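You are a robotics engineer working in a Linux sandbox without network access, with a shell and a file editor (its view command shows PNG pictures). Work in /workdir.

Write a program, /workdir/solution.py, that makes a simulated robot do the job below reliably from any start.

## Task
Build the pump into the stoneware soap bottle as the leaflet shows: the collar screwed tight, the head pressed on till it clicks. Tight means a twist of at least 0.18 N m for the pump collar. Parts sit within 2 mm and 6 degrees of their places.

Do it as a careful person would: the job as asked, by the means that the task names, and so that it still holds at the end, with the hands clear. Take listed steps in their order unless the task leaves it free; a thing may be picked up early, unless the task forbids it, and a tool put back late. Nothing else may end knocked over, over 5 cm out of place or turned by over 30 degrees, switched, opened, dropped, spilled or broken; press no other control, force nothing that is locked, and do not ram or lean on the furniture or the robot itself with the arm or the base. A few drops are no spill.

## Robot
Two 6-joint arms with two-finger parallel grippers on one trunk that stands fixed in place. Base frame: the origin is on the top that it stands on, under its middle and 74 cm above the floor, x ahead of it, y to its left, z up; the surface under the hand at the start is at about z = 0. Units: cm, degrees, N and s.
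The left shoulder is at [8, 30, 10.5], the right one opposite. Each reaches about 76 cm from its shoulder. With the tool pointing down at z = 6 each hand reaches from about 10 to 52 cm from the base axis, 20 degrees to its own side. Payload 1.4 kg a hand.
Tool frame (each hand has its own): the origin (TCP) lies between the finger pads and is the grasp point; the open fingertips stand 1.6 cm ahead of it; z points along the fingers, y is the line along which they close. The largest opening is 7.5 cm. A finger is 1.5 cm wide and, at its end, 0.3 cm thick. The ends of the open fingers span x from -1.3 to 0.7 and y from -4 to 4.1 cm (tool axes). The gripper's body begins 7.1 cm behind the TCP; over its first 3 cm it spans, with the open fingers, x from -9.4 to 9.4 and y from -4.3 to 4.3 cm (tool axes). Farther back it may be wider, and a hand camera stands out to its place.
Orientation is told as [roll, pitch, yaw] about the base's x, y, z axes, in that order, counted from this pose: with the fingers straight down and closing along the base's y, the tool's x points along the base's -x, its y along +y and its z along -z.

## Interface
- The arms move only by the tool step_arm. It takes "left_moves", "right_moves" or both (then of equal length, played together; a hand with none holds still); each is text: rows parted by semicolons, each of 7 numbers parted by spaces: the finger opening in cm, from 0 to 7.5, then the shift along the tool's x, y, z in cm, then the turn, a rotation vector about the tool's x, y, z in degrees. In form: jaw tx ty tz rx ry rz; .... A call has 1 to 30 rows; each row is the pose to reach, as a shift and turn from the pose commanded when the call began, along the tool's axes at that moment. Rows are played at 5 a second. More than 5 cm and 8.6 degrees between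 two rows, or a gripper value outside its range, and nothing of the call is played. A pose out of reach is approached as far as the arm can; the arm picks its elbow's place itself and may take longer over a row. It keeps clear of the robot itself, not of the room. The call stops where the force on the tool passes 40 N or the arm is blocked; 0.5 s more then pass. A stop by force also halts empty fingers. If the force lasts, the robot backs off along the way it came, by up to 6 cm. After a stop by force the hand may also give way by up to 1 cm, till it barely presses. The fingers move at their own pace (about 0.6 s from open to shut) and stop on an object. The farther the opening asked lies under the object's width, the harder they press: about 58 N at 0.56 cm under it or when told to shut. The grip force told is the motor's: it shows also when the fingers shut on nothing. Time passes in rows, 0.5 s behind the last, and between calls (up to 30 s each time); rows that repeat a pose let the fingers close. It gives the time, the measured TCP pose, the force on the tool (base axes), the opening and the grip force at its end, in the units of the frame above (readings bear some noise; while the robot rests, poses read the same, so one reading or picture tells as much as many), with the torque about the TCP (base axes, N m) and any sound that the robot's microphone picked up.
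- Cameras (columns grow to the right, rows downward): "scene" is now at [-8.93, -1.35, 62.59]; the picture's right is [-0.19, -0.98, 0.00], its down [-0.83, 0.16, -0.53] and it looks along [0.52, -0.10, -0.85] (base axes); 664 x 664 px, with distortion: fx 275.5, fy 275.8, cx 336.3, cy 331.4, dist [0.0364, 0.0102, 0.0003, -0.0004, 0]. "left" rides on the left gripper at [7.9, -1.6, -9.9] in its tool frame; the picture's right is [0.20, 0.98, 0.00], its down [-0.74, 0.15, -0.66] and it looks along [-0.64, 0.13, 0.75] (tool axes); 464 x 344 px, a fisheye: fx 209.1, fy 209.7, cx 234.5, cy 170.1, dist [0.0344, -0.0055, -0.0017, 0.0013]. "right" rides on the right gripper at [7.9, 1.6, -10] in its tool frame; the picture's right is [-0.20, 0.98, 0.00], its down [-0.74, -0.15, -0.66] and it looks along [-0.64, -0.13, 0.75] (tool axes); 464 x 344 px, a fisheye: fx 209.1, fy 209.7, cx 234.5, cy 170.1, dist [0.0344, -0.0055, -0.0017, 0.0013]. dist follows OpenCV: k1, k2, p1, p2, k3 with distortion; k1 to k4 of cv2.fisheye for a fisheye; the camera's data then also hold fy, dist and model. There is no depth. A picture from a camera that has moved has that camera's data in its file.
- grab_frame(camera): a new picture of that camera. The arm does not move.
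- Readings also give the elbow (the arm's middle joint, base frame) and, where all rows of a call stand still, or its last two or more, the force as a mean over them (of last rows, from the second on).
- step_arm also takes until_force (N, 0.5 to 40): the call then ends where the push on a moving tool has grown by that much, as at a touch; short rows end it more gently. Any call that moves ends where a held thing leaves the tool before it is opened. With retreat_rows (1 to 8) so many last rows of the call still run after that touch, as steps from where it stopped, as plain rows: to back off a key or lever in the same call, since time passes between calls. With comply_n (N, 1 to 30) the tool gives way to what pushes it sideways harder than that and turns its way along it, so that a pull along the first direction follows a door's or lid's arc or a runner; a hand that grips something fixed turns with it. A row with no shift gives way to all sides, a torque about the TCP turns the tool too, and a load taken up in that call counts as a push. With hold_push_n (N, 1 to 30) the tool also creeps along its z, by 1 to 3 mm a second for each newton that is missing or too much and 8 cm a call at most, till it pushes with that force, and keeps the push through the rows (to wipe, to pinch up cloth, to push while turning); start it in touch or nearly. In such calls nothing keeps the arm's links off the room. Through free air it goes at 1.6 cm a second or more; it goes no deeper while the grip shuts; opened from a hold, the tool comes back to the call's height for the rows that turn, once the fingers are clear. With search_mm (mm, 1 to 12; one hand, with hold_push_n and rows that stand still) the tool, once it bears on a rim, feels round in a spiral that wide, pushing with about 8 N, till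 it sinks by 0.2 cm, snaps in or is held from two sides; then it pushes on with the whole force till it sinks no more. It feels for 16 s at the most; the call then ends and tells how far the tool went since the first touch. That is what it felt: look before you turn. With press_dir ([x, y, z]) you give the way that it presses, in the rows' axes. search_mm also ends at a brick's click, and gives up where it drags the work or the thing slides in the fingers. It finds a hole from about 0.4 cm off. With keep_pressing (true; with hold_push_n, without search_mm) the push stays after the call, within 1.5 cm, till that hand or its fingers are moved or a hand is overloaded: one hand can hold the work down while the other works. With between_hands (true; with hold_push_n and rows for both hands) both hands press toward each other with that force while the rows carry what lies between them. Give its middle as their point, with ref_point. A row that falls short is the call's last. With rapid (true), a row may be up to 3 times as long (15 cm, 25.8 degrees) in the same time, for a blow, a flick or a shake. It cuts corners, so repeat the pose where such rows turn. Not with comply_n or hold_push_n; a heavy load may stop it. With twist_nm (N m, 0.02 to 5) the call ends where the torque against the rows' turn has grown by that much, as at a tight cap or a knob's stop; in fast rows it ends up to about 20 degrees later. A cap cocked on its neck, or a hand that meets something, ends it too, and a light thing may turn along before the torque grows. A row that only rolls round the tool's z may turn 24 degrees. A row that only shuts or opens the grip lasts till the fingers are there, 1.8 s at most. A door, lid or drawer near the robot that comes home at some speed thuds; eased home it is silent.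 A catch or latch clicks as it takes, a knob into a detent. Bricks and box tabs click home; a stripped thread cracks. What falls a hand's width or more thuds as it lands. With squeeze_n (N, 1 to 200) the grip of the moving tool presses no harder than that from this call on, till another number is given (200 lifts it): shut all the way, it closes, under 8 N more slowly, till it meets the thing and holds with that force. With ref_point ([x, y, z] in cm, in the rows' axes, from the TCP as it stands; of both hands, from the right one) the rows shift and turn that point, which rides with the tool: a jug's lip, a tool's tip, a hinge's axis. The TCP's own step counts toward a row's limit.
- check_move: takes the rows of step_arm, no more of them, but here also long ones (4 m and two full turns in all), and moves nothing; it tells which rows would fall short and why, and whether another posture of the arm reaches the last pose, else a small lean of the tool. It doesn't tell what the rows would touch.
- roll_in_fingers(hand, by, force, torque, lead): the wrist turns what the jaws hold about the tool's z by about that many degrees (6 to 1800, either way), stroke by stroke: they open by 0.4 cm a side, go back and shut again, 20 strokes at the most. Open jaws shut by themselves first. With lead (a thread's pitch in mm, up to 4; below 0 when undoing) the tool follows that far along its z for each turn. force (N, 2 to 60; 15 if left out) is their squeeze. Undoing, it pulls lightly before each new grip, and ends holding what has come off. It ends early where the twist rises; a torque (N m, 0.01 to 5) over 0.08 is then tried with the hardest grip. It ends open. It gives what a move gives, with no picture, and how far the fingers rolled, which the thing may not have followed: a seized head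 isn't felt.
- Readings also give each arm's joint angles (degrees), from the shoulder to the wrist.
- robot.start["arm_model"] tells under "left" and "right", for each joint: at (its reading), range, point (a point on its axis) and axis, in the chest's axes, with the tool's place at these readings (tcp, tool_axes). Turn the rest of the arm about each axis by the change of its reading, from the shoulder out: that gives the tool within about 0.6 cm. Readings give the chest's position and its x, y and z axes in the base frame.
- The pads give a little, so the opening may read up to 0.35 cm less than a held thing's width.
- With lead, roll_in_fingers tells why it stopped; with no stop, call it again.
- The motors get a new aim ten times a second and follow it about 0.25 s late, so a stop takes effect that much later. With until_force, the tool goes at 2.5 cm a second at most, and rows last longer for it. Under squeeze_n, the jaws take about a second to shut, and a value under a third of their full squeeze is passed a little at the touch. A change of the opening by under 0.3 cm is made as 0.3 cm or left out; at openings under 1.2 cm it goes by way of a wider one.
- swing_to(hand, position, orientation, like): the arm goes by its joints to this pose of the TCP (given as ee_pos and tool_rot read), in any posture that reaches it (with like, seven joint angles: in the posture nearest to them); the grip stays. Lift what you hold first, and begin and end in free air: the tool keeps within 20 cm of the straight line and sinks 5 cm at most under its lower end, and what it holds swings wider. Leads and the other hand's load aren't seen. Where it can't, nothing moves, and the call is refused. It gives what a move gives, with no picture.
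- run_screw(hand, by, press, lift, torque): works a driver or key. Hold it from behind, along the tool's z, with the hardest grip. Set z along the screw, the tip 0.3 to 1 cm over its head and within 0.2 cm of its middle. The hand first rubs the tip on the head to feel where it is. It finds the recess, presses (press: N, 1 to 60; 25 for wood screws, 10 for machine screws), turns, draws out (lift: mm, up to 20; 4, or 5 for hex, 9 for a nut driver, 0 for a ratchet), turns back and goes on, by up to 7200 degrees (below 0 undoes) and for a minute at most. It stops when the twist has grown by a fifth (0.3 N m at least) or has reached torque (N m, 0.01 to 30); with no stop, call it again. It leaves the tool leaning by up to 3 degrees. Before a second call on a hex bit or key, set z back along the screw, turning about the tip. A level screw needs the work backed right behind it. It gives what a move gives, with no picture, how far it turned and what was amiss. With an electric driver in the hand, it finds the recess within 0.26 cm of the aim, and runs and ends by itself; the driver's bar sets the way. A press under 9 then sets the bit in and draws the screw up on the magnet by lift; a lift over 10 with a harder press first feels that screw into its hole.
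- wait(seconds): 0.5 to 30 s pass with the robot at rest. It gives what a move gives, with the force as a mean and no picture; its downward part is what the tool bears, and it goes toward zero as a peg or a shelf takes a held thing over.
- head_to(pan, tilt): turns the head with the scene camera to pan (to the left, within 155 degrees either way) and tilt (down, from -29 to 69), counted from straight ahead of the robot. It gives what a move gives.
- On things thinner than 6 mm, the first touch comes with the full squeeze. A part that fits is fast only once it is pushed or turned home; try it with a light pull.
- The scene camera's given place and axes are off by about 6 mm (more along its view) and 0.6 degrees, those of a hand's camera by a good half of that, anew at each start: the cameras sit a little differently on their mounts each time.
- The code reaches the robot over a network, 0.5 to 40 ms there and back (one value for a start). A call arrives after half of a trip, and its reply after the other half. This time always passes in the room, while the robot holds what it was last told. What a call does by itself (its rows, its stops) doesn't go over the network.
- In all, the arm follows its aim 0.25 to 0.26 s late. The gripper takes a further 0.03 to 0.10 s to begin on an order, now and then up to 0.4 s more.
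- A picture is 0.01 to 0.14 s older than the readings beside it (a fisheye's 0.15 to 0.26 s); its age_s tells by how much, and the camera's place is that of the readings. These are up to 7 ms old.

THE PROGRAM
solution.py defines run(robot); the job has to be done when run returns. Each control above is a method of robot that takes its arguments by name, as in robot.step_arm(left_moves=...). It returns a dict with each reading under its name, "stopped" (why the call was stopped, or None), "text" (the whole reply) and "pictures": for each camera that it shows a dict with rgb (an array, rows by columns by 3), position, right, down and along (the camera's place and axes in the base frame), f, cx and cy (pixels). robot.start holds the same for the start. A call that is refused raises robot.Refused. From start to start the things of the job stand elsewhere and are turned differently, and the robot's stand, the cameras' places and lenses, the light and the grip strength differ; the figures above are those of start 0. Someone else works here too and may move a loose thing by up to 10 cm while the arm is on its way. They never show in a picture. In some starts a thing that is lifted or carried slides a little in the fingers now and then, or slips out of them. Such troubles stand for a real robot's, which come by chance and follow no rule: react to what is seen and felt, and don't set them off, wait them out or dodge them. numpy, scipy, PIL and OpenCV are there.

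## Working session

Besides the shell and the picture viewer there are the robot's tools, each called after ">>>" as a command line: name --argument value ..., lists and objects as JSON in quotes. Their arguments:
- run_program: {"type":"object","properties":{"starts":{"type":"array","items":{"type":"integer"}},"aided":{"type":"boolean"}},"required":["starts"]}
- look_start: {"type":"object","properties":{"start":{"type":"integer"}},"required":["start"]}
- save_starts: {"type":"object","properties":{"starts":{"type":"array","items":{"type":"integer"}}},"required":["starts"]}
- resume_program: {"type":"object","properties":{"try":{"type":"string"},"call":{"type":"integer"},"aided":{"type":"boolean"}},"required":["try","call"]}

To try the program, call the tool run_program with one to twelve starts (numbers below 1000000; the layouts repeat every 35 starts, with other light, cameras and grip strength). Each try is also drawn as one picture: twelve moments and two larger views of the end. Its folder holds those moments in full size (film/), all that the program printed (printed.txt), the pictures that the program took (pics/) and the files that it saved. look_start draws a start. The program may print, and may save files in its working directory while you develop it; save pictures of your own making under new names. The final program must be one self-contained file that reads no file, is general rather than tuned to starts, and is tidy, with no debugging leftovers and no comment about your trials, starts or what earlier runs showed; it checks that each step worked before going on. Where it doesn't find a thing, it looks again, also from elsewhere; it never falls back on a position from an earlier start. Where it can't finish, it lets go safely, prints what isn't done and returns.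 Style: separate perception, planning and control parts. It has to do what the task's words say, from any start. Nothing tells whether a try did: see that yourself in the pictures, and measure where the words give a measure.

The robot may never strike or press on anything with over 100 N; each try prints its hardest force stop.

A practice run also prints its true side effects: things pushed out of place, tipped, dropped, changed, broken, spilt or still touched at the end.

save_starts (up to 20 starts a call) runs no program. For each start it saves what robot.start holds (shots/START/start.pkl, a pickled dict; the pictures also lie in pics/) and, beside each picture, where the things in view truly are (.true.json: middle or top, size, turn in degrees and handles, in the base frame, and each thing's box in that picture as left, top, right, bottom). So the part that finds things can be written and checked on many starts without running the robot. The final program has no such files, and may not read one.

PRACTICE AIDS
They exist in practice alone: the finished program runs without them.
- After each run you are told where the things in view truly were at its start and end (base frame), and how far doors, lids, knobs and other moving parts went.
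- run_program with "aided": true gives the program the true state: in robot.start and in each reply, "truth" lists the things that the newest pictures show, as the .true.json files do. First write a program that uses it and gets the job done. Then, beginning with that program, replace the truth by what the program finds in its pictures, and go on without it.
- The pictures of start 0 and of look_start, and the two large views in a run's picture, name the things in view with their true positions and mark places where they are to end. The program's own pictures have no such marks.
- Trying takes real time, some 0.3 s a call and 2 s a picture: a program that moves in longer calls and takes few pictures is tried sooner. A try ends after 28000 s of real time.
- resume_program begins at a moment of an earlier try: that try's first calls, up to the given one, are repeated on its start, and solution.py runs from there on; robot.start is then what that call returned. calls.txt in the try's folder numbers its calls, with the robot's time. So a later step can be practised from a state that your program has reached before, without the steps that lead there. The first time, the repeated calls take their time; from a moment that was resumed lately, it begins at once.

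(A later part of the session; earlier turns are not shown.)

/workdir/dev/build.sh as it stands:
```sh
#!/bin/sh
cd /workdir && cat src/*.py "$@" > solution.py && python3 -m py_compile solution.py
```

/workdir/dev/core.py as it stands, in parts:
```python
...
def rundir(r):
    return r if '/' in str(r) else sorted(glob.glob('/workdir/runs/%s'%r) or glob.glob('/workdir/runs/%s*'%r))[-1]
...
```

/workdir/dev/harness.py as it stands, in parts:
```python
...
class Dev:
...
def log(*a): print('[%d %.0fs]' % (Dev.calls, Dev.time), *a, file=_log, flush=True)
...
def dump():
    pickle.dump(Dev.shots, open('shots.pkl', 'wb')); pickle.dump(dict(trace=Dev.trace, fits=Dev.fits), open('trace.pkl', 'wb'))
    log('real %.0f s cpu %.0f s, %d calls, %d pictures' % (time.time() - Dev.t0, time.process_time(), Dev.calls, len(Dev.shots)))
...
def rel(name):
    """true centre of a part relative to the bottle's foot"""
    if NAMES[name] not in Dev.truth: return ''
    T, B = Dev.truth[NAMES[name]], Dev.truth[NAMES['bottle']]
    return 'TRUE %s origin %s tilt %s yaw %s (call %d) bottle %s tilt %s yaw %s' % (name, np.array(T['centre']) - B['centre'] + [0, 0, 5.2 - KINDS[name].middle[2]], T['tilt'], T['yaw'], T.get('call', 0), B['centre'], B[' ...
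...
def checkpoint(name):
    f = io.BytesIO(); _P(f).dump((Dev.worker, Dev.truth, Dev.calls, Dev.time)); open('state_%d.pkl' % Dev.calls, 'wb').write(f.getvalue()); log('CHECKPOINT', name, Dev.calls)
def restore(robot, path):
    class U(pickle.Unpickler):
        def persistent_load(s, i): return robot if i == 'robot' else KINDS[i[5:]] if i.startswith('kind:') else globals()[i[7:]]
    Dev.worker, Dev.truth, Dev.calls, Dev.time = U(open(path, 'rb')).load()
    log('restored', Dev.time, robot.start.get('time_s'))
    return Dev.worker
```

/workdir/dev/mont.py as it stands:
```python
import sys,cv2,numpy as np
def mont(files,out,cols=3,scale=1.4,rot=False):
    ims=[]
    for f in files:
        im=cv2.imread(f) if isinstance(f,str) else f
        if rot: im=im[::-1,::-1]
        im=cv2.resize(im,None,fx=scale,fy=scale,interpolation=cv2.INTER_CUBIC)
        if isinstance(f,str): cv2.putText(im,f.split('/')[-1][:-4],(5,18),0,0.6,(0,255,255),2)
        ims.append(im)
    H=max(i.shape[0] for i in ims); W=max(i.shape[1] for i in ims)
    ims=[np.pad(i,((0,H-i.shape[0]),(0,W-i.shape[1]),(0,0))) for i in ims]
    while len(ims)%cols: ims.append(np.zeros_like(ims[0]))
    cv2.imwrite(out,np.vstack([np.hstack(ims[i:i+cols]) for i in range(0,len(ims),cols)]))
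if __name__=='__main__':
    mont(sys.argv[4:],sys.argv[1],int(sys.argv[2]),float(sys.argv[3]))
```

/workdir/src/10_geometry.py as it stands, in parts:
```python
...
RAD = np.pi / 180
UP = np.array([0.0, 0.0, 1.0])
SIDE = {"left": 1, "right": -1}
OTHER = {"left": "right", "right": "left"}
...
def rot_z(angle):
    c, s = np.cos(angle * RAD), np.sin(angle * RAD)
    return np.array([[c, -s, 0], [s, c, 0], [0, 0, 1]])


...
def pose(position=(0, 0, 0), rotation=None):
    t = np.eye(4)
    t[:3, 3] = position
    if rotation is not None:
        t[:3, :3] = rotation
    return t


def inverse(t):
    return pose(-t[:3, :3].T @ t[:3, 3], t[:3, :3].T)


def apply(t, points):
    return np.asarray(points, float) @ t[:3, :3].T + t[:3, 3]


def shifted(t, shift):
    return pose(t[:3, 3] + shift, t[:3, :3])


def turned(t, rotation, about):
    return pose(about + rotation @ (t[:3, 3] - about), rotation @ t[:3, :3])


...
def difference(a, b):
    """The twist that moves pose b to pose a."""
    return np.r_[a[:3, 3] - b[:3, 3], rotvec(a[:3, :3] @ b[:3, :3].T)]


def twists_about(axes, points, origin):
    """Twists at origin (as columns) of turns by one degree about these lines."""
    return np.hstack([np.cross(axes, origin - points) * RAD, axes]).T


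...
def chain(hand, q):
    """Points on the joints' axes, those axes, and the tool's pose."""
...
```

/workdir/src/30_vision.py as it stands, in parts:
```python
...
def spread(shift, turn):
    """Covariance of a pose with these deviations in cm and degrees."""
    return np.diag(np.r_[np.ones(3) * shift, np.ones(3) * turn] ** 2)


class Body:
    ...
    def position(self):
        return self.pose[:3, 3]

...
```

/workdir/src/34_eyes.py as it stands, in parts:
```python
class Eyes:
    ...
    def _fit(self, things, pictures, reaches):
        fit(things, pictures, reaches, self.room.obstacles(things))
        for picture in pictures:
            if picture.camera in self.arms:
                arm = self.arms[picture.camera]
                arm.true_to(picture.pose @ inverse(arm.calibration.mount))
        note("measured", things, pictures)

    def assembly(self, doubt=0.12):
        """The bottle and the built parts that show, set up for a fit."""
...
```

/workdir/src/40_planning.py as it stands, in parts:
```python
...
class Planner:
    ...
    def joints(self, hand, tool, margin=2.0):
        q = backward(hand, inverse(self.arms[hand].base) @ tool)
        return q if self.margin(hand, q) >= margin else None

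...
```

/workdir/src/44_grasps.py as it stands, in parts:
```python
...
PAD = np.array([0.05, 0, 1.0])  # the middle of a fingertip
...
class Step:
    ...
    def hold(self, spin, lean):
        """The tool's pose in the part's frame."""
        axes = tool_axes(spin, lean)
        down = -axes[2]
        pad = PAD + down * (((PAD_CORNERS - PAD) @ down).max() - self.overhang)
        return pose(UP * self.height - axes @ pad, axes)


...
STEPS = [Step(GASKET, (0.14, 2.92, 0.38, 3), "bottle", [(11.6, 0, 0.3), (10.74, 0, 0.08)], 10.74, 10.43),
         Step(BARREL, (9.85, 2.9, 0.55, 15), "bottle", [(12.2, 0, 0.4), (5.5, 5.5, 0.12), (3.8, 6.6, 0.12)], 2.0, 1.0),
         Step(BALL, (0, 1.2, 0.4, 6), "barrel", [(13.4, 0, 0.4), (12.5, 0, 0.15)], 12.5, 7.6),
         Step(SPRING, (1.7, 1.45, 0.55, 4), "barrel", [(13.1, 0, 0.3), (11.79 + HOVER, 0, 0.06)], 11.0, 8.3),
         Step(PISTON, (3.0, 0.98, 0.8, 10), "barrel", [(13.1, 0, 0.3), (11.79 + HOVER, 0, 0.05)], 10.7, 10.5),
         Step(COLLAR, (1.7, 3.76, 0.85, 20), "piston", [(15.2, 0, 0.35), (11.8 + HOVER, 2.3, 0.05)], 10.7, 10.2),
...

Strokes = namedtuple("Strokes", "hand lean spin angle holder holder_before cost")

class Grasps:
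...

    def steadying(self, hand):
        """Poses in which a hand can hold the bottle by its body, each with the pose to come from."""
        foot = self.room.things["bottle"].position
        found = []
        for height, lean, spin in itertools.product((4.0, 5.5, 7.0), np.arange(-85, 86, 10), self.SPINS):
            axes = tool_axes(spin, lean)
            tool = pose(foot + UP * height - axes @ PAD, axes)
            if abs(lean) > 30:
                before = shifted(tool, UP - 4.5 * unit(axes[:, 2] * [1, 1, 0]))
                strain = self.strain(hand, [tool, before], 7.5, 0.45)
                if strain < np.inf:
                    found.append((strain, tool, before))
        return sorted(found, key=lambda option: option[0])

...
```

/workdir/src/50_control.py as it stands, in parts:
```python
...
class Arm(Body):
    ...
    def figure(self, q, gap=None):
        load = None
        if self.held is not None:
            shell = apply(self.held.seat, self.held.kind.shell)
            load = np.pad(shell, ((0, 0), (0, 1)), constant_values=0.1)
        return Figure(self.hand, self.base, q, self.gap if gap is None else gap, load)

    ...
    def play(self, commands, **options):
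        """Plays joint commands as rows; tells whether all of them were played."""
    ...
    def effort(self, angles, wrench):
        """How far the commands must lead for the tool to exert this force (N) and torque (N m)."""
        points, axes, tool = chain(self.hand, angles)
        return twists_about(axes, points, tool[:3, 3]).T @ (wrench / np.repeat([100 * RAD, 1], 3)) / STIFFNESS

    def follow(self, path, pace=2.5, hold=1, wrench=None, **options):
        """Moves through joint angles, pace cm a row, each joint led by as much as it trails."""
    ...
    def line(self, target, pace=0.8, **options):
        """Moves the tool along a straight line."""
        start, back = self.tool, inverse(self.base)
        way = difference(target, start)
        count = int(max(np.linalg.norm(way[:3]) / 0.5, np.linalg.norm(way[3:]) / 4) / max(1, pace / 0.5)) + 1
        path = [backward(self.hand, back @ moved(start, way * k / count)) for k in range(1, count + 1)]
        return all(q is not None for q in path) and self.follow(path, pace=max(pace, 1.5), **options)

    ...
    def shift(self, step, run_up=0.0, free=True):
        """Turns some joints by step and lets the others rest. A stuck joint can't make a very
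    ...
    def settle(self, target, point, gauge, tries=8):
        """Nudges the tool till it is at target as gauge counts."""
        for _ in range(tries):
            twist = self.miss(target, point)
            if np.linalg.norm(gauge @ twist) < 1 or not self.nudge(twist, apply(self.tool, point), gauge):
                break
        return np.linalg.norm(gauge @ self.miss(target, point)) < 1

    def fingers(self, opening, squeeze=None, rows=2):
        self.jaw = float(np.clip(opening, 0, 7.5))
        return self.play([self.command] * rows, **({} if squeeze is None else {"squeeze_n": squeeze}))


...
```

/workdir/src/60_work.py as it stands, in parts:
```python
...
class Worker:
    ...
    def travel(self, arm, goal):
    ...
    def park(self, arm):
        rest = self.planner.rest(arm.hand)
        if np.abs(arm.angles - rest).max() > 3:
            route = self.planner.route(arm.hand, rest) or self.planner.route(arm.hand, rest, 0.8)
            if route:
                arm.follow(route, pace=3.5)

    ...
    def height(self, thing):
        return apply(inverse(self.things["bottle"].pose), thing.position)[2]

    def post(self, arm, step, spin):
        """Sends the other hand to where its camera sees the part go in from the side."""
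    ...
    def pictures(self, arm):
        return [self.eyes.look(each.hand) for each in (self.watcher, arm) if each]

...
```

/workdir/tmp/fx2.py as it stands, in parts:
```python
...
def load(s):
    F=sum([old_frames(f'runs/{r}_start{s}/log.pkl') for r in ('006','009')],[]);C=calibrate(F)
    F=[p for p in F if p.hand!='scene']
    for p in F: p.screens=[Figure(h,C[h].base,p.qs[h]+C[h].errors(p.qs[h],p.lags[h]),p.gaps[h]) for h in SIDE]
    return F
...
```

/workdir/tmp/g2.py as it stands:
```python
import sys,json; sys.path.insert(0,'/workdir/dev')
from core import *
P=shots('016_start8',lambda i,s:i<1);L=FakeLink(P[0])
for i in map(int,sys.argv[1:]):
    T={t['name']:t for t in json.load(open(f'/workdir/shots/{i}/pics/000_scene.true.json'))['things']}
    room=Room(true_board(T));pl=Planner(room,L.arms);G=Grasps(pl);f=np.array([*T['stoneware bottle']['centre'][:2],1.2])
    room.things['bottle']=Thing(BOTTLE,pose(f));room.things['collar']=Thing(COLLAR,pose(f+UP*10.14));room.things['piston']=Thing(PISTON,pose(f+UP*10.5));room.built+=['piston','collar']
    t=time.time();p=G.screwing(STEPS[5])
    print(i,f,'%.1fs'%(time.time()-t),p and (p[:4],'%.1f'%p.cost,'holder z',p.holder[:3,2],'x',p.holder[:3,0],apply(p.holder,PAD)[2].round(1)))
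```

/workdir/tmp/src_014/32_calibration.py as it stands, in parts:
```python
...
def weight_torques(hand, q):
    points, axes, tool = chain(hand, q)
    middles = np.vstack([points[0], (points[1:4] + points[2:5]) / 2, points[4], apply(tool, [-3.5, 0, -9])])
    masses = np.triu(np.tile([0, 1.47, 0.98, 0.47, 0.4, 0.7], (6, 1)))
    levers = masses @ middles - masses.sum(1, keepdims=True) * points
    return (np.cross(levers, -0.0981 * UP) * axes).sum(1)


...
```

```bash
cd /workdir; cat > tmp/f2.py <<'E'
import sys;sys.path.insert(0,'/workdir/dev')
from core import *
for r in ['016_start8','016_start20']:
  for h in SIDE:
    T=pickle.load(open(rundir(r)+'/trace.pkl','rb'))['trace'];X=[];Y=[];Wt=[]
    for b in T:
        c,q,F,M,g=b[2][h]
        if abs(c-q).max()>4: continue
        p,a,t=chain(h,q);X.append(c-q);Y.append(twists_about(a,p,t[:3,3]).T@np.r_[F/100/RAD,M]);Wt.append(weight_torques(h,q))
    X,Y,Wt=map(np.array,(X,Y,Wt));o=''
    for j in range(6):
        A=np.c_[X[:,j],np.ones(len(X)),Wt[:,j]];k=np.linalg.lstsq(A,Y[:,j],rcond=None)[0];o+=' | %.3f %.2f %.2f (%.2f)'%(*k,(A@k-Y[:,j]).std())
    print(r,h,o)
E
python3 tmp/f2.py
python3 - <<'E'
s=open('src/44_grasps.py').read()
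a=s.index("\n    def steadying")
open('tmp/holder_plan.txt','w').write(s[a:])
s=s[:a]+'''
    def strokes(self, step):
        """The best way for a hand to turn the collar in strokes, or None."""
        collar = self.room.things[step.name]
        mates = [self.room.things[name] for name in self.room.built]
        plans = []
        for hand, lean in itertools.product(SIDE, self.LEANS[abs(self.LEANS) < 50]):
            table = {}
            for spin in self.SPINS:
                tool = pose(collar.position) @ step.hold(spin, lean)
                strain = self.strain(hand, [shifted(tool, -UP), shifted(tool, UP * 2.5)], step.width + 1.4, 0.35, mates)
                if strain < np.inf:
                    table[spin] = strain, self.planner.joints(hand, tool, 0)
            for spin, (worst, here) in table.items():
                for angle in range(15, 121, 15):
                    strain, there = table.get((spin - angle) % 360, (np.inf, here + 99))
                    if np.abs(there - here).max() > 40:
                        break
                    worst, here = max(worst, strain), there
                    plans.append(Strokes(hand, lean, spin, angle, worst + 240 / angle + abs(lean) / 15))
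        return min(plans, key=lambda plan: plan.cost, default=None)
'''
s=s.replace('"hand lean spin angle holder holder_before cost"','"hand lean spin angle cost"')
open('src/44_grasps.py','w').write(s)
s=open('tmp/g2.py').read()
s=s.replace("G.screwing","G.strokes")
s=s[:s.index("    print(i")]+"    print(i,f,'%.1fs'%(time.time()-t),p and (p.hand,np.array(p[1:]),*[pl.joints(p.hand,pose(f+UP*10)@STEPS[5].hold(p.spin-a,p.lean)).round(0) for a in (0,p.angle)]))\n"
open('tmp/g2.py','w').write(s)
E
python3 tmp/g2.py 0 1 3 7 8 12 14 16 27 31
```

```text
016_start8 left  | -0.166 0.02 0.00 (0.24) | 0.015 -0.16 0.02 (0.30) | -0.555 0.39 -0.10 (0.37) | 0.205 0.01 -0.29 (0.35) | -0.009 0.00 0.17 (0.10) | -0.030 0.01 -0.43 (0.04)
016_start8 right  | -0.111 0.05 0.00 (0.19) | 0.016 -0.00 -0.01 (0.21) | -0.389 1.20 -0.22 (0.24) | 0.069 0.08 -0.13 (0.20) | 0.006 0.04 0.03 (0.11) | -0.015 0.01 -0.26 (0.03)
016_start20 left  | -0.173 0.01 0.00 (0.22) | 0.010 0.01 0.01 (0.31) | -0.553 -0.69 0.13 (0.37) | -0.008 -0.03 -0.06 (0.38) | -0.013 0.00 -0.03 (0.10) | -0.031 0.01 -1.18 (0.05)
016_start20 right  | -0.127 0.04 0.00 (0.19) | -0.129 0.04 -0.00 (0.22) | -0.148 -1.13 0.20 (0.30) | -0.078 -0.05 -0.14 (0.17) | -0.031 0.03 -0.14 (0.10) | -0.024 -0.00 -0.56 (0.04)
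0 [41.1  6.3  1.2] 0.2s ('left', array([ 22.5 ,  15.  , 105.  ,   4.74]), array([-37.,  28., -23.,  71.,  17., -49.]), array([-31.,  29., -25.,  75., -20.,  57.]))
1 [30.   2.7  1.2] 0.3s ('left', array([ 15.  ,   0.  , 105.  ,   4.07]), array([-49.,  18., -10.,  72.,  11., -48.]), array([-48.,  18., -11.,  74., -13.,  56.]))
3 [ 30.5 -13.8   1.2] 0.3s ('right', array([  7.5 ,  90.  , 120.  ,   3.49]), array([ 36.,   7.,   4.,  75.,   7., -53.]), array([30.,  7.,  4., 76., -6., 59.]))
7 [37.9 10.7  1.2] 0.2s ('left', array([ 15.  ,  30.  , 120.  ,   4.12]), array([-31.,  21., -14.,  76.,  13., -60.]), array([-31.,  21., -14.,  76., -13.,  59.]))
8 [34.4 -3.1  1.2] 0.3s ('right', array([ 22.5 , 105.  , 120.  ,   4.21]), array([ 40.,  22., -15.,  74.,  21., -64.]), array([ 46.,  21., -14.,  72., -19.,  60.]))
12 [29.  -8.   1.2] 0.3s ('right', array([ 15. , 105. , 120. ,   3.6]), array([ 43.,   9.,   2.,  73.,  14., -61.]), array([ 44.,   8.,   2.,  72., -12.,  58.]))
14 [41.  12.   1.2] 0.2s ('left', array([ 22.5 ,  30.  , 120.  ,   4.35]), array([-30.,  22., -14.,  72.,  19., -58.]), array([-23.,  23., -16.,  74., -21.,  65.]))
16 [40.8 -3.5  1.2] 0.2s ('right', array([ 22.5 ,  90.  , 105.  ,   4.89]), array([ 34.,  32., -30.,  75.,  19., -54.]), array([ 40.,  32., -30.,  75., -18.,  53.]))
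27 [ 38.2 -10.7   1.2] 0.2s ('right', array([ 22.5 ,  90.  , 120.  ,   4.15]), array([ 27.,  18.,  -9.,  71.,  20., -61.]), array([ 34.,  18., -10.,  72., -20.,  63.]))
31 [40.4 -8.   1.2] 0.2s ('right', array([ 22.5 ,  90.  , 105.  ,   4.48]), array([ 29.,  26., -20.,  73.,  20., -59.]), array([ 35.,  24., -17.,  69., -17.,  48.]))
```

```bash
cd /workdir; cat >> src/60_work.py <<'E'

    def swivel(self, arm, angle, sink=0.0, push=0.0, pace=1.2, **options):
        """Turns the tool about the bottle's axis, anticlockwise from above."""
        foot, start = self.things["bottle"].position, arm.tool
        shares = np.linspace(0, 1, int(abs(angle) / 4) + 2)[1:]
        path = [self.planner.joints(arm.hand, shifted(turned(start, rot_z(angle * share), foot), -UP * sink * share), -2)
                for share in shares]
        return all(q is not None for q in path) and arm.follow(
            path, pace, wrench=np.r_[0, 0, -push, 0, 0, 0] if push else None, **options)
E
cat > dev/e8.py <<'E'
def run(robot):
  try:
    W = restore(robot, '/workdir/runs/016_start8/state_510.pkl'); step = STEPS[5]; collar = W.things['collar']
    for a in W.arms.values(): a.drag = np.zeros((2, 6))
    plan = W.grasps.strokes(step); log(plan); arm = W.arms[plan.hand]; other = W.arms[OTHER[plan.hand]]
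    W.park(other)
    at = lambda spin, dz=0: pose(collar.position + UP * dz) @ step.hold(spin, plan.lean)
    figs = [arm.figure(W.planner.joints(arm.hand, at(plan.spin - a), -9), 5) for a in (0, plan.angle / 4, plan.angle * .75, plan.angle, plan.angle / 2)]
    W.park(arm); W.travel(other, W.planner.post(other.hand, collar.position, 2, figs)); W.watcher = other
    arm.fingers(step.width + 1.2, 200); W.travel(arm, W.planner.joints(arm.hand, at(plan.spin, 3.5)))
    def look():
        P = W.pictures(arm); T = W.eyes.assembly(); collar.cov = spread([.04, .04, .2], [1, 1, 0]); W.eyes._fit(T, P, (8, 3, 2)); collar.home = collar.seat
        log('   collar z %.2f' % W.height(collar), rel('collar'))
    def state(t): log(t, 'lag', arm.lag, 'F', arm.force, 'M', arm.moment, 'gap', arm.gap, 'z', arm.position[2].round(2))
    look(); arm.line(at(plan.spin)); checkpoint('ready')
    for k in range(9):
        arm.settle(at(plan.spin), PAD, np.diag(1 / np.array([.1, .1, .15, 1.5, 1.5, 5])), 4)
        arm.fingers(0, 15, 7); state('shut')
        W.swivel(arm, -plan.angle, .1, 3); state('turned')
        arm.shift(np.zeros(6), free=False)
        arm.fingers(step.width + 1.2, rows=3); look(); checkpoint('stroke %d' % k)
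        W.swivel(arm, plan.angle, pace=2)
  except Exception: log(traceback.format_exc()); print('failed')
  finally: dump()
E
sh dev/build.sh dev/harness.py dev/truth.py dev/aided.py dev/e8.py
cat > dev/lg.sh <<'E'
#!/bin/sh
# lg.sh run [grep -v pattern]
grep -v "${2:-measured\|CHECK\|before grip}" /workdir/runs/$1*/log.txt | sed 's/ (call [0-9]*)//; s/  */ /g; s/\[ /[/g; s/ \]/]/g' | cut -c1-${3:-210}
E
chmod +x dev/lg.sh
```

```text
(no output)
```

>>> resume_program --try "016_start8" --call 510 --aided true

```text
start 8: the program ran to its end; ended at 933 s after 102 calls; force stops 0; side effects: none; picture: runs/017_start8/film.png
truly, at the start (base frame, cm): stoneware bottle middle [34.4, -3.1, 6.4], turned -141.0 degrees; neck gasket middle [22.5, 4.5, 2.3], turned -90.0 degrees; pump barrel middle [32.2, 14.2, 2.2], turned -43.0 degrees; valve ball middle [22.0, -11.0, 2.9], turned -90.0 degrees; pump spring middle [25.8, 19.3, 1.1], turned -46.0 degrees; pump piston middle [26.9, -13.5, 3.0], turned -60.0 degrees; pump collar middle [20.8, 14.1, 2.7], turned 156.0 degrees; pump head middle [40.8, -14.4, 2.3], turned -121.0 degrees; salts carton middle [49.5, 55.5, 1.0], turned -175.0 degrees; soap pump leaflet middle [58.7, 3.9, 13.3], turned -96.0 degrees; blue work board middle [28.0, -3.0, 2.4], turned -90.0 degrees; nail brush middle [61.0, 55.5, 1.1], turned 170.0 degrees; lavender soap middle [49.0, 63.5, 1.1], turned 175.0 degrees; balm tin middle [60.5, 63.5, 1.0], turned 90.0 degrees; gift box leaflet middle [30.1, 70.0, 13.3], turned 90.0 degrees
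truly, at the end (base frame, cm): stoneware bottle middle [30.5, -4.5, 6.4], turned 81.0 degrees; pump piston middle [30.5, -4.6, 13.5], turned 104.0 degrees; pump collar middle [30.5, -4.5, 12.0], turned 115.0 degrees; pump head middle [40.8, -14.4, 2.3], turned -121.0 degrees; blue work board middle [28.0, -3.0, 2.4], turned -90.0 degrees; soap pump leaflet middle [58.7, 3.9, 13.3], turned -96.0 degrees
```

```bash
cd /workdir; dev/lg.sh 017
```

```text
[510 702s] restored 702.3 702.4
[510 702s] Strokes(hand='right', lean=np.float64(15.0), spin=np.int64(105), angle=120, cost=np.float64(4.087108847716436))
[517 727s] collar z 10.14 TRUE collar origin [0. 0. 10.14] tilt 0 yaw 115.0 bottle [34.4, -3.1, 6.4] tilt 0 yaw -141.0
[521 735s] shut lag [-0.12 -1.06 0.14 -0.03 0.17 0.51] F [1.4 0.3 0.4] M [-0.01 0.02 -0.02] gap 3.75 z 14.09
[523 743s] turned lag [0.46 1.86 -0.57 0.7 -1.12 1.22] F [-2.4 -3.1 1.3] M [0.1 -0.05 0.03] gap 3.75 z 13.88
[527 746s] collar z 10.06 TRUE collar origin [0. 0. 10.04] tilt 0 yaw -5.0 bottle [34.2, -3.2, 6.4] tilt 0 yaw -149.0
[532 759s] shut lag [-0.12 0.1 -0.06 0.18 -0.56 -0.15] F [-0.8 -1. -0.3] M [-0.01 0.06 0.01] gap 3.75 z 13.84
[534 767s] turned lag [-0.28 1.6 -0.17 0.51 -0.55 1.01] F [-1.4 -2.5 2.1] M [0.05 -0.01 0.05] gap 3.75 z 13.66
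[538 769s] collar z 9.96 TRUE collar origin [0. 0. 9.93] tilt 0 yaw -125.0 bottle [34.1, -3.2, 6.4] tilt 0 yaw -153.0
[542 781s] shut lag [-0.33 0.12 -0.1 0.12 0.77 0.48] F [-0.6 -1. 0.1] M [-0.01 -0.01 0.01] gap 3.75 z 13.69
[544 788s] turned lag [0.28 1.67 -0.16 0.23 -1.38 0.98] F [-2.1 -1.6 2.9] M [0.04 0. 0.04] gap 3.75 z 13.55
[548 791s] collar z 9.87 TRUE collar origin [0. 0. 9.84] tilt 0 yaw 115.0 bottle [33.5, -3.2, 6.4] tilt 0 yaw -176.0
[552 803s] shut lag [-0.21 0.14 -0.12 0.25 0.56 0.57] F [-0.4 -0.1 -0.2] M [-0.03 0.04 0.03] gap 3.75 z 13.63
[554 810s] turned lag [0.47 1.75 -0.36 0.54 -1.01 1.29] F [-2.4 -2.5 2.2] M [0.1 -0.07 0.04] gap 3.75 z 13.47
[558 812s] collar z 9.78 TRUE collar origin [0. 0. 9.84] tilt 0 yaw -5.0 bottle [33.0, -3.4, 6.4] tilt 0 yaw 170.0
[564 826s] shut lag [-0.16 0.06 -0.09 -0. 0.68 -0.54] F [0.8 -0.2 0.2] M [-0.01 0.06 -0.02] gap 3.75 z 13.47
[566 834s] turned lag [0.36 1.48 -0.01 0.06 -1.15 0.97] F [-1.4 -2. 2.3] M [0.08 0. 0.07] gap 3.75 z 13.31
[570 836s] collar z 9.70 TRUE collar origin [0. 0. 9.73] tilt 0 yaw -125.0 bottle [32.6, -3.5, 6.4] tilt 0 yaw 156.0
[574 848s] shut lag [-0.31 -1.42 -0.11 0.2 0.65 -0.47] F [1.6 0.4 1.] M [0.02 0.01 -0.02] gap 3.75 z 13.4
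[576 856s] turned lag [0.44 1.72 -0.41 0.12 -0.86 1.18] F [-1.3 -2.5 1.6] M [0.08 -0.03 0.04] gap 3.75 z 13.23
[580 858s] collar z 9.63 TRUE collar origin [0. 0. 9.64] tilt 0 yaw 115.0 bottle [32.1, -3.9, 6.4] tilt 0 yaw 136.0
[584 870s] shut lag [-0.4 -1.19 0.06 0.16 0.7 -0.51] F [0.3 0.7 -0.5] M [0. -0.02 -0.04] gap 3.75 z 13.51
[586 878s] turned lag [0.24 1.53 -0.15 0.08 -1.13 1.08] F [-1.9 -2.3 1.6] M [0.05 -0.02 0.08] gap 3.75 z 13.37
[590 880s] collar z 9.54 TRUE collar origin [0. 0. 9.54] tilt 0 yaw -5.0 bottle [31.5, -4.0, 6.4] tilt 0 yaw 115.0
[594 893s] shut lag [-0.34 0.96 -0.2 0.34 0.58 -0.47] F [-0.3 0.7 1.5] M [-0.06 0.1 0.] gap 3.75 z 13.21
[596 900s] turned lag [0.38 1.41 0.04 -0.03 -0.99 0.98] F [-1.1 -2.7 1.5] M [0.1 -0.06 0.03] gap 3.75 z 13.1
[600 903s] collar z 9.45 TRUE collar origin [0. 0. 9.43] tilt 0 yaw -125.0 bottle [31.0, -4.2, 6.4] tilt 0 yaw 98.0
[604 915s] shut lag [-0.27 -1.14 -0.09 0.11 0.78 0.07] F [1. 1.2 -1.] M [-0.04 -0.01 -0.01] gap 3.75 z 13.27
[606 922s] turned lag [0.4 1.82 -0.7 0.4 -0.84 1.32] F [-0.5 -2.7 1.8] M [0.09 -0.02 0.05] gap 3.75 z 13.1
[610 924s] collar z 9.37 TRUE collar origin [0. 0. 9.34] tilt 0 yaw 115.0 bottle [30.5, -4.5, 6.4] tilt 0 yaw 81.0
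[612 933s] real 1120 s cpu 8 s, 612 calls, 20 pictures
```

View /workdir/runs/017_start8/film.png

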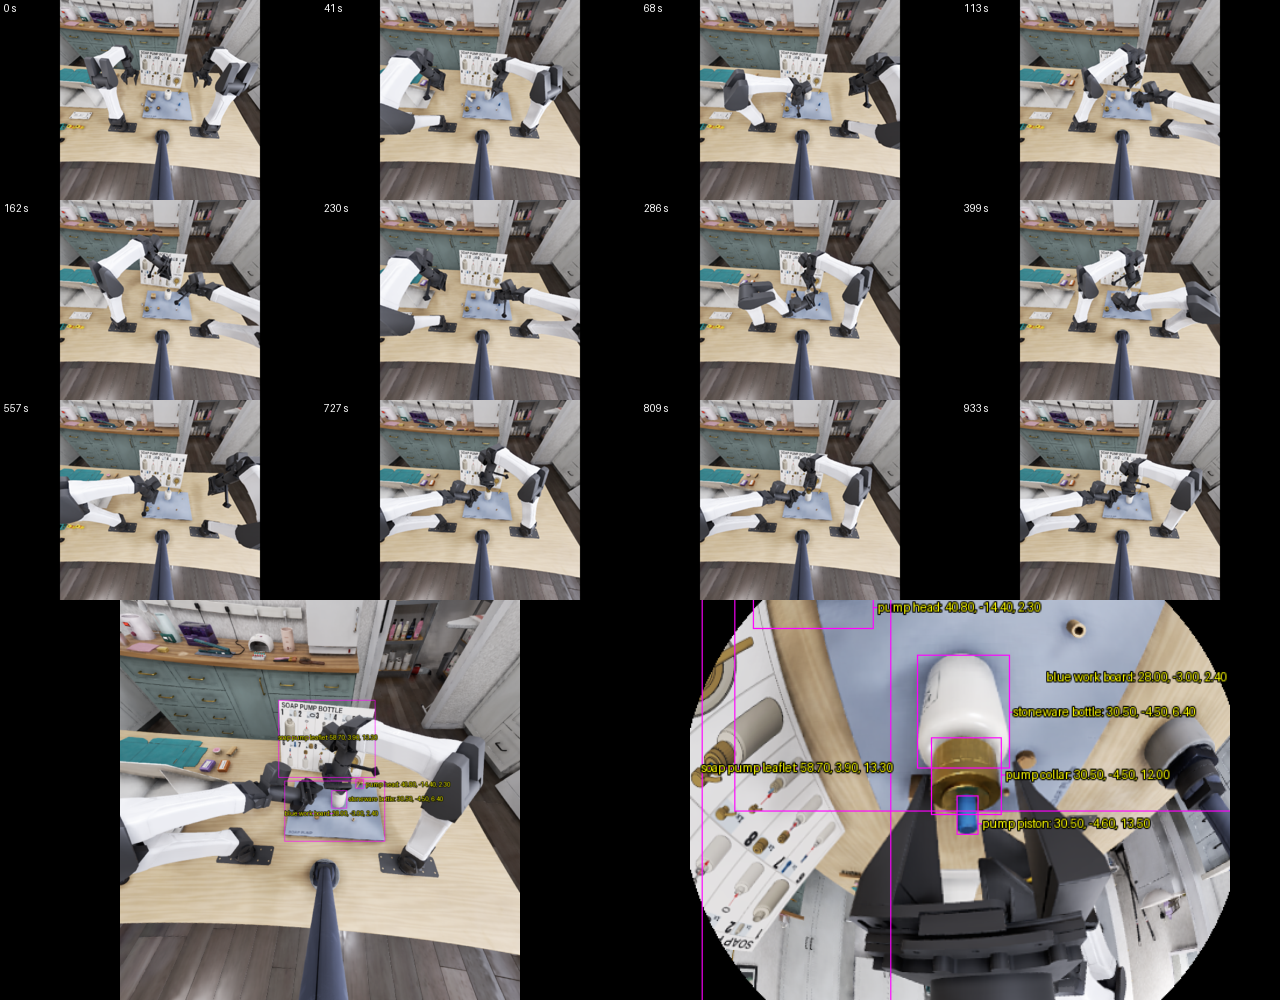

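```bash
cd /workdir; python3 - <<'E'
s=open('dev/e8.py').read()
a=s.index("    for k in range(9)");b=s.index("  except")
s=s[:a]+'''    log(Dev.truth['pump collar'])
    for k in range(15):
        push = 10 if k < 4 else 16 if k < 13 else 24
        arm.settle(at(plan.spin), PAD, np.diag(1 / np.array([.1, .1, .2, 1.5, 1.5, 5])), 3)
        arm.fingers(0, 20, 6); start = arm.tool; q0 = arm.angles
        arm.play([arm.command + arm.effort(arm.angles, np.r_[0, 0, -push * s, 0, 0, 0]) for s in (.3, .6, 1, 1)]); state('pushed %d' % push); log('   moved', difference(arm.tool, start), 'dq', arm.angles - q0)
        W.swivel(arm, -plan.angle, .1, push, 3, start); state('turned'); log('   off', apply(arm.tool @ inverse(start), collar.position) - collar.position, 'turn', difference(arm.tool, start)[3:])
        arm.play([arm.command - arm.lag * s for s in (.3, .6, 1, 1)])
        arm.fingers(step.width + 1.2, rows=2); look(); checkpoint('stroke %d' % k)
        W.swivel(arm, plan.angle, pace=3)
    log(Dev.truth['pump collar'])
'''+s[b:]
open('dev/e8.py','w').write(s)
s=open('src/60_work.py').read()
s=s.replace("pace=1.2, **options):","pace=1.2, start=None, **options):").replace('self.things["bottle"].position, arm.tool\n        shares','self.things["bottle"].position, arm.tool if start is None else start\n        shares').replace("abs(angle) / 4) + 2","abs(angle) / 6.5) + 2")
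open('src/60_work.py','w').write(s)
E
sh dev/build.sh dev/harness.py dev/truth.py dev/aided.py dev/e8.py
```

```text
(no output)
```

>>> resume_program --try "016_start8" --call 510 --aided true

```text
start 8: the program ran to its end; ended at 1030 s after 167 calls; force stops 0; side effects: none; picture: runs/018_start8/film.png
truly, at the start (base frame, cm): stoneware bottle middle [34.4, -3.1, 6.4], turned -141.0 degrees; neck gasket middle [22.5, 4.5, 2.3], turned -90.0 degrees; pump barrel middle [32.2, 14.2, 2.2], turned -43.0 degrees; valve ball middle [22.0, -11.0, 2.9], turned -90.0 degrees; pump spring middle [25.8, 19.3, 1.1], turned -46.0 degrees; pump piston middle [26.9, -13.5, 3.0], turned -60.0 degrees; pump collar middle [20.8, 14.1, 2.7], turned 156.0 degrees; pump head middle [40.8, -14.4, 2.3], turned -121.0 degrees; salts carton middle [49.5, 55.5, 1.0], turned -175.0 degrees; soap pump leaflet middle [58.7, 3.9, 13.3], turned -96.0 degrees; blue work board middle [28.0, -3.0, 2.4], turned -90.0 degrees; nail brush middle [61.0, 55.5, 1.1], turned 170.0 degrees; lavender soap middle [49.0, 63.5, 1.1], turned 175.0 degrees; balm tin middle [60.5, 63.5, 1.0], turned 90.0 degrees; gift box leaflet middle [30.1, 70.0, 13.3], turned 90.0 degrees
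truly, at the end (base frame, cm): stoneware bottle middle [27.8, -10.3, 4.0], turned -55.0 degrees; pump piston middle [21.8, -14.6, 3.9], turned 159.0 degrees; pump collar middle [23.3, -13.5, 4.0], turned -54.0 degrees; pump head middle [40.8, -14.4, 2.3], turned -121.0 degrees; blue work board middle [28.0, -3.0, 2.4], turned -90.0 degrees; soap pump leaflet middle [58.7, 3.9, 13.3], turned -96.0 degrees
```

```bash
cd /workdir; dev/lg.sh 018 "measured\|CHECK\|moved" | sed 's/TRUE collar origin//; s/gap 3.7.//'; dev/lg.sh 018 | grep moved | sed -n '1p;6p;15p'
```

```text
[510 702s] restored 702.3 702.4
[510 702s] Strokes(hand='right', lean=np.float64(15.0), spin=np.int64(105), angle=120, cost=np.float64(4.087108847716436))
[517 727s] collar z 10.16  [0. 0. 10.14] tilt 0 yaw 115.0 bottle [34.4, -3.1, 6.4] tilt 0 yaw -141.0
[518 730s] {'name': 'pump collar', 'centre': [34.4, -3.1, 12.8], 'size': [3.7, 3.7, 2.9], 'yaw': 115.0, 'tilt': 0, 'foot_top_z': [11.4, 14.3], 'call': 518}
[523 738s] pushed 10 lag [-0.08 1.16 1.83 0.29 -0.02 -0.45] F [1.8 0.7 6.4] M [-0.06 0.15 -0.05]  z 13.73
[524 743s] turned lag [0.5 3.12 1.1 0.99 -0.98 1.35] F [-1.6 -1.9 8.8] M [0.03 0.07 0.06]  z 13.49
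[524 743s] off [0.11 -0.04 -0.38] turn [-0.7 -0.12 -119.44]
[528 745s] collar z 10.06  [0. 0. 10.04] tilt 0 yaw -5.0 bottle [34.4, -3.1, 6.4] tilt 0 yaw -141.0
[534 758s] pushed 10 lag [-0.1 2.34 1.41 0.23 0.62 0.12] F [-0.4 -0.8 7.3] M [-0.04 -0.01 0.]  z 13.98
[535 762s] turned lag [-0.23 3.41 0.66 1.23 -0.37 1.27] F [-1.3 -1.5 8.] M [0.04 0.08 0.05]  z 13.81
[535 762s] off [0.31 -0. -0.33] turn [0.2 -0.54 -119.53]
[539 765s] collar z 9.96  [0. 0. 9.93] tilt 0 yaw -126.0 bottle [34.4, -3.1, 6.4] tilt 0 yaw -141.0
[544 776s] pushed 10 lag [-0.11 2.59 1.63 0.81 0.02 -0.38] F [0.5 0.9 10.5] M [-0.09 0.2 -0.02]  z 13.6
[545 781s] turned lag [0.1 3.28 0.87 0.92 -0.91 1.32] F [-2.2 -1.3 7.1] M [0.18 0.01 0.04]  z 13.46
[545 781s] off [0.11 -0.01 -0.3] turn [-0.42 0.02 -119.49]
[549 784s] collar z 9.84  [0. 0. 9.84] tilt 0 yaw 114.0 bottle [34.4, -3.1, 6.4] tilt 0 yaw -142.0
[554 795s] pushed 10 lag [-0.11 2.58 1.65 0.75 0.04 -0.37] F [1.5 0.7 8.7] M [-0.08 0.23 -0.02]  z 13.51
[555 800s] turned lag [0.03 3.28 0.78 1.05 -0.9 1.33] F [-1.1 -2.1 6.3] M [0.17 -0.03 0.05]  z 13.32
[555 800s] off [0.24 -0.06 -0.32] turn [-0.32 0.08 -119.69]
[559 803s] collar z 9.75  [0. 0. 9.73] tilt 0 yaw -7.0 bottle [34.4, -3.1, 6.4] tilt 0 yaw -142.0
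[565 815s] pushed 16 lag [-0.06 3.98 2.69 1.17 -0.05 0.68] F [-0.2 -0.6 14.] M [-0.02 0.13 0.01]  z 13.3
[566 819s] turned lag [0.05 3.42 1.29 1.22 -1.15 1.06] F [-1.6 -1.7 8.9] M [0.29 -0.07 0.03] z 12.08
[566 819s] off [0.15 -0.01 -1.47] turn [-2.11 -0.24 -119.89]
[570 822s] collar z 9.63  [0. 0. 9.64] tilt 0 yaw -137.0 bottle [34.4, -3.1, 6.4] tilt 0 yaw -143.0
[576 835s] pushed 16 lag [-0.14 4.01 2.77 1.43 0.06 -0.4] F [0. 0.9 13.5] M [-0.02 0.25 -0.02] gap 3.65 z 13.13
[577 840s] turned lag [-0.09 4.59 2.02 0.89 -0.74 1.62] F [-1.1 -1.8 13.2] M [0.21 0. 0.04] gap 3.67 z 12.95
[577 840s] off [0.32 -0.03 -0.41] turn [-0.39 -0.07 -119.47]
[581 842s] collar z 9.54  [0. 0. 9.54] tilt 0 yaw 103.0 bottle [34.4, -3.1, 6.4] tilt 0 yaw -143.0
[587 856s] pushed 16 lag [-0.16 2.58 2.61 1.39 -0. 0.4] F [1.4 0.3 11.4] M [-0.01 0.22 0.02] gap 3.65 z 12.97
[588 860s] turned lag [0.05 4.51 1.95 0.76 -0.94 1.43] F [0. -2.1 13.2] M [0.17 0.01 0.08] gap 3.67 z 12.7
[588 860s] off [0.19 -0.14 -0.51] turn [-0.95 -0.04 -119.61]
[592 863s] collar z 9.43  [0. 0. 9.43] tilt 0 yaw -18.0 bottle [34.4, -3.1, 6.4] tilt 0 yaw -143.0
[596 873s] pushed 16 lag [-0.26 4.52 2.31 1.08 0.27 -0.37] F [-0.4 0.1 14.4] M [-0.06 0.14 0.] gap 3.65 z 12.93
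[597 878s] turned lag [0.59 4.51 2.16 1.3 -0.78 1.44] F [-1.8 -1.7 14.6] M [0.07 0.02 0.06] gap 3.65 z 12.76
[597 878s] off [0.31 -0.1 -0.4] turn [-0.43 -0.31 -119.47]
[601 880s] collar z 9.33  [0. 0. 9.34] tilt 0 yaw -138.0 bottle [34.4, -3.1, 6.4] tilt 0 yaw -144.0
[606 891s] pushed 16 lag [-0.04 4.01 2.6 1.36 0.46 0.7] F [1. -1. 13.3] M [-0.1 0.15 -0.01] gap 3.65 z 12.77
[607 896s] turned lag [0.47 4.63 1.89 1.7 -0.82 2.94] F [-0.5 -2. 13.4] M [0.15 0.05 0.37] gap 3.65 z 12.59
[607 896s] off [0.27 -0.05 -0.44] turn [-0.46 -0.33 -117.96]
[611 898s] collar z 9.24  [0. 0. 9.23] tilt 0 yaw 104.0 bottle [34.3, -3.1, 6.4] tilt 0 yaw -145.0
[617 911s] pushed 16 lag [-0.05 2.45 2.67 1.3 0. 0.21] F [1.9 0.7 13.] M [-0.04 0.26 0.01] gap 3.65 z 12.64
[618 916s] turned lag [-0.3 4.33 1.48 -1.66 -5.38 1.99] F [-4.7 -0.9 12.3] M [0.19 0.02 0.16] gap 3.67 z 12.14
[618 916s] off [-2.31 0.16 -0.75] turn [-6.29 3.99 -117.9]
[622 918s] collar z 9.35  [0. 0. 9.23] tilt 0 yaw -13.0 bottle [31.7, -2.7, 6.4] tilt 0 yaw 99.0
[627 930s] pushed 16 lag [-0.09 4.02 2.59 -0.25 -1.07 0.08] F [-0.9 0.7 14.7] M [-0.1 0.14 0.01]  z 12.91
[628 935s] turned lag [0. 0. 0. 0. 0. 0.] F [0.2 0.3 -0.3] M [-0.05 0.02 0.] gap 0.0 z 10.56
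[628 935s] off [0.9 -0.42 -2.53] turn [-2.01 -3.83 -120.59]
[632 938s] collar z 9.21  [0. 0. 9.23] tilt 0 yaw -63.0 bottle [32.8, -1.6, 6.4] tilt 0 yaw 49.0
[638 952s] pushed 16 lag [-0.2 1.04 0.29 0.82 -1.15 -0.13] F [-1.4 -0.4 0.7] M [0.04 0.04 -0.02] gap 0.0 z 10.29
[639 957s] turned lag [0.25 1.14 -1.3 1.17 -1.46 1.36] F [-1.5 -1.2 -1.1] M [0.04 0.01 -0.01] gap 0.0 z 9.05
[639 957s] off [-1.12 -0.91 -3.96] turn [-8.38 -1.49 -119.29]
[643 959s] collar z 9.05  [-3.6 -4.2 3.74] tilt 91 yaw -40.0 bottle [28.7, -8.3, 4.0] tilt 91 yaw -41.0
[649 974s] pushed 16 lag [-0.48 0.68 0.72 0.75 -0.2 -0.08] F [0.7 -0.1 1.2] M [-0.02 -0.01 -0.01] gap 0.0 z 9.54
[650 978s] turned lag [-0.47 1.15 -1.43 1.29 -1.41 1.43] F [-2.3 -1.9 -1.3] M [0.04 -0.04 0.01] gap 0.0 z 8.77
[650 978s] off [-0.94 -0.81 -3.96] turn [-7.81 -1.49 -119.34]
[654 981s] collar z 9.03  [-3.6 -4.2 3.74] tilt 91 yaw -40.0 bottle [28.7, -8.3, 4.0] tilt 91 yaw -41.0
[660 995s] pushed 24 lag [-0.25 0.91 0.89 0.88 -0.07 -0.03] F [0.7 0.7 1.3] M [-0.02 0.03 -0.04] gap 0.0 z 7.84
[661 1000s] turned lag [-0.58 1.03 -1.14 1.04 -1.41 1.38] F [-2.2 -1.2 -1.1] M [0.04 0.02 0.02] gap 0.0 z 6.79
[661 1000s] off [-1.51 -1.42 -5.88] turn [-12.06 -2.85 -119.27]
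[665 1003s] collar z 9.26  [-4.2 -3.6 3.54] tilt 92 yaw -48.0 bottle [28.0, -9.7, 4.1] tilt 92 yaw -53.0
[671 1017s] pushed 24 lag [0.08 0.59 0.69 0.46 -0.3 0.31] F [0.6 -0.7 0.8] M [-0.01 -0.06 0.02] gap 0.0 z 8.66
[672 1022s] turned lag [-0.68 1.03 -1.13 0.87 -1.34 1.4] F [-1.8 -1.3 -0.7] M [0.01 0. 0.] gap 0.0 z 6.98
[672 1022s] off [-2.09 -1.87 -5.67] turn [-13.9 -3.5 -118.77]
[676 1024s] collar z 9.30  [-4.5 -3.2 3.74] tilt 91 yaw -53.0 bottle [27.8, -10.3, 4.0] tilt 91 yaw -56.0
[677 1030s] {'name': 'pump collar', 'centre': [23.3, -13.5, 4.0], 'size': [3.7, 3.7, 2.9], 'yaw': -54.0, 'tilt': 91, 'foot_top_z': [1.4, 6.6], 'call': 677}
[677 1030s] real 558 s cpu 12 s, 677 calls, 32 pictures
[523 738s] moved [0. -0.03 -0.14 -0.09 0.14 -0.04] dq [-0.04 0.09 0.19 -0.11 0.03 0.]
[576 835s] moved [-0.1 0.08 -0.23 -0.16 0.26 0.17] dq [0.17 0.21 0.22 -0.14 0.07 0.01]
[671 1017s] moved [-1.13 -0.97 -4.09 -5.81 6.07 0.19] dq [0.2 4.79 2.68 0.95 0.11 -0.11]
```

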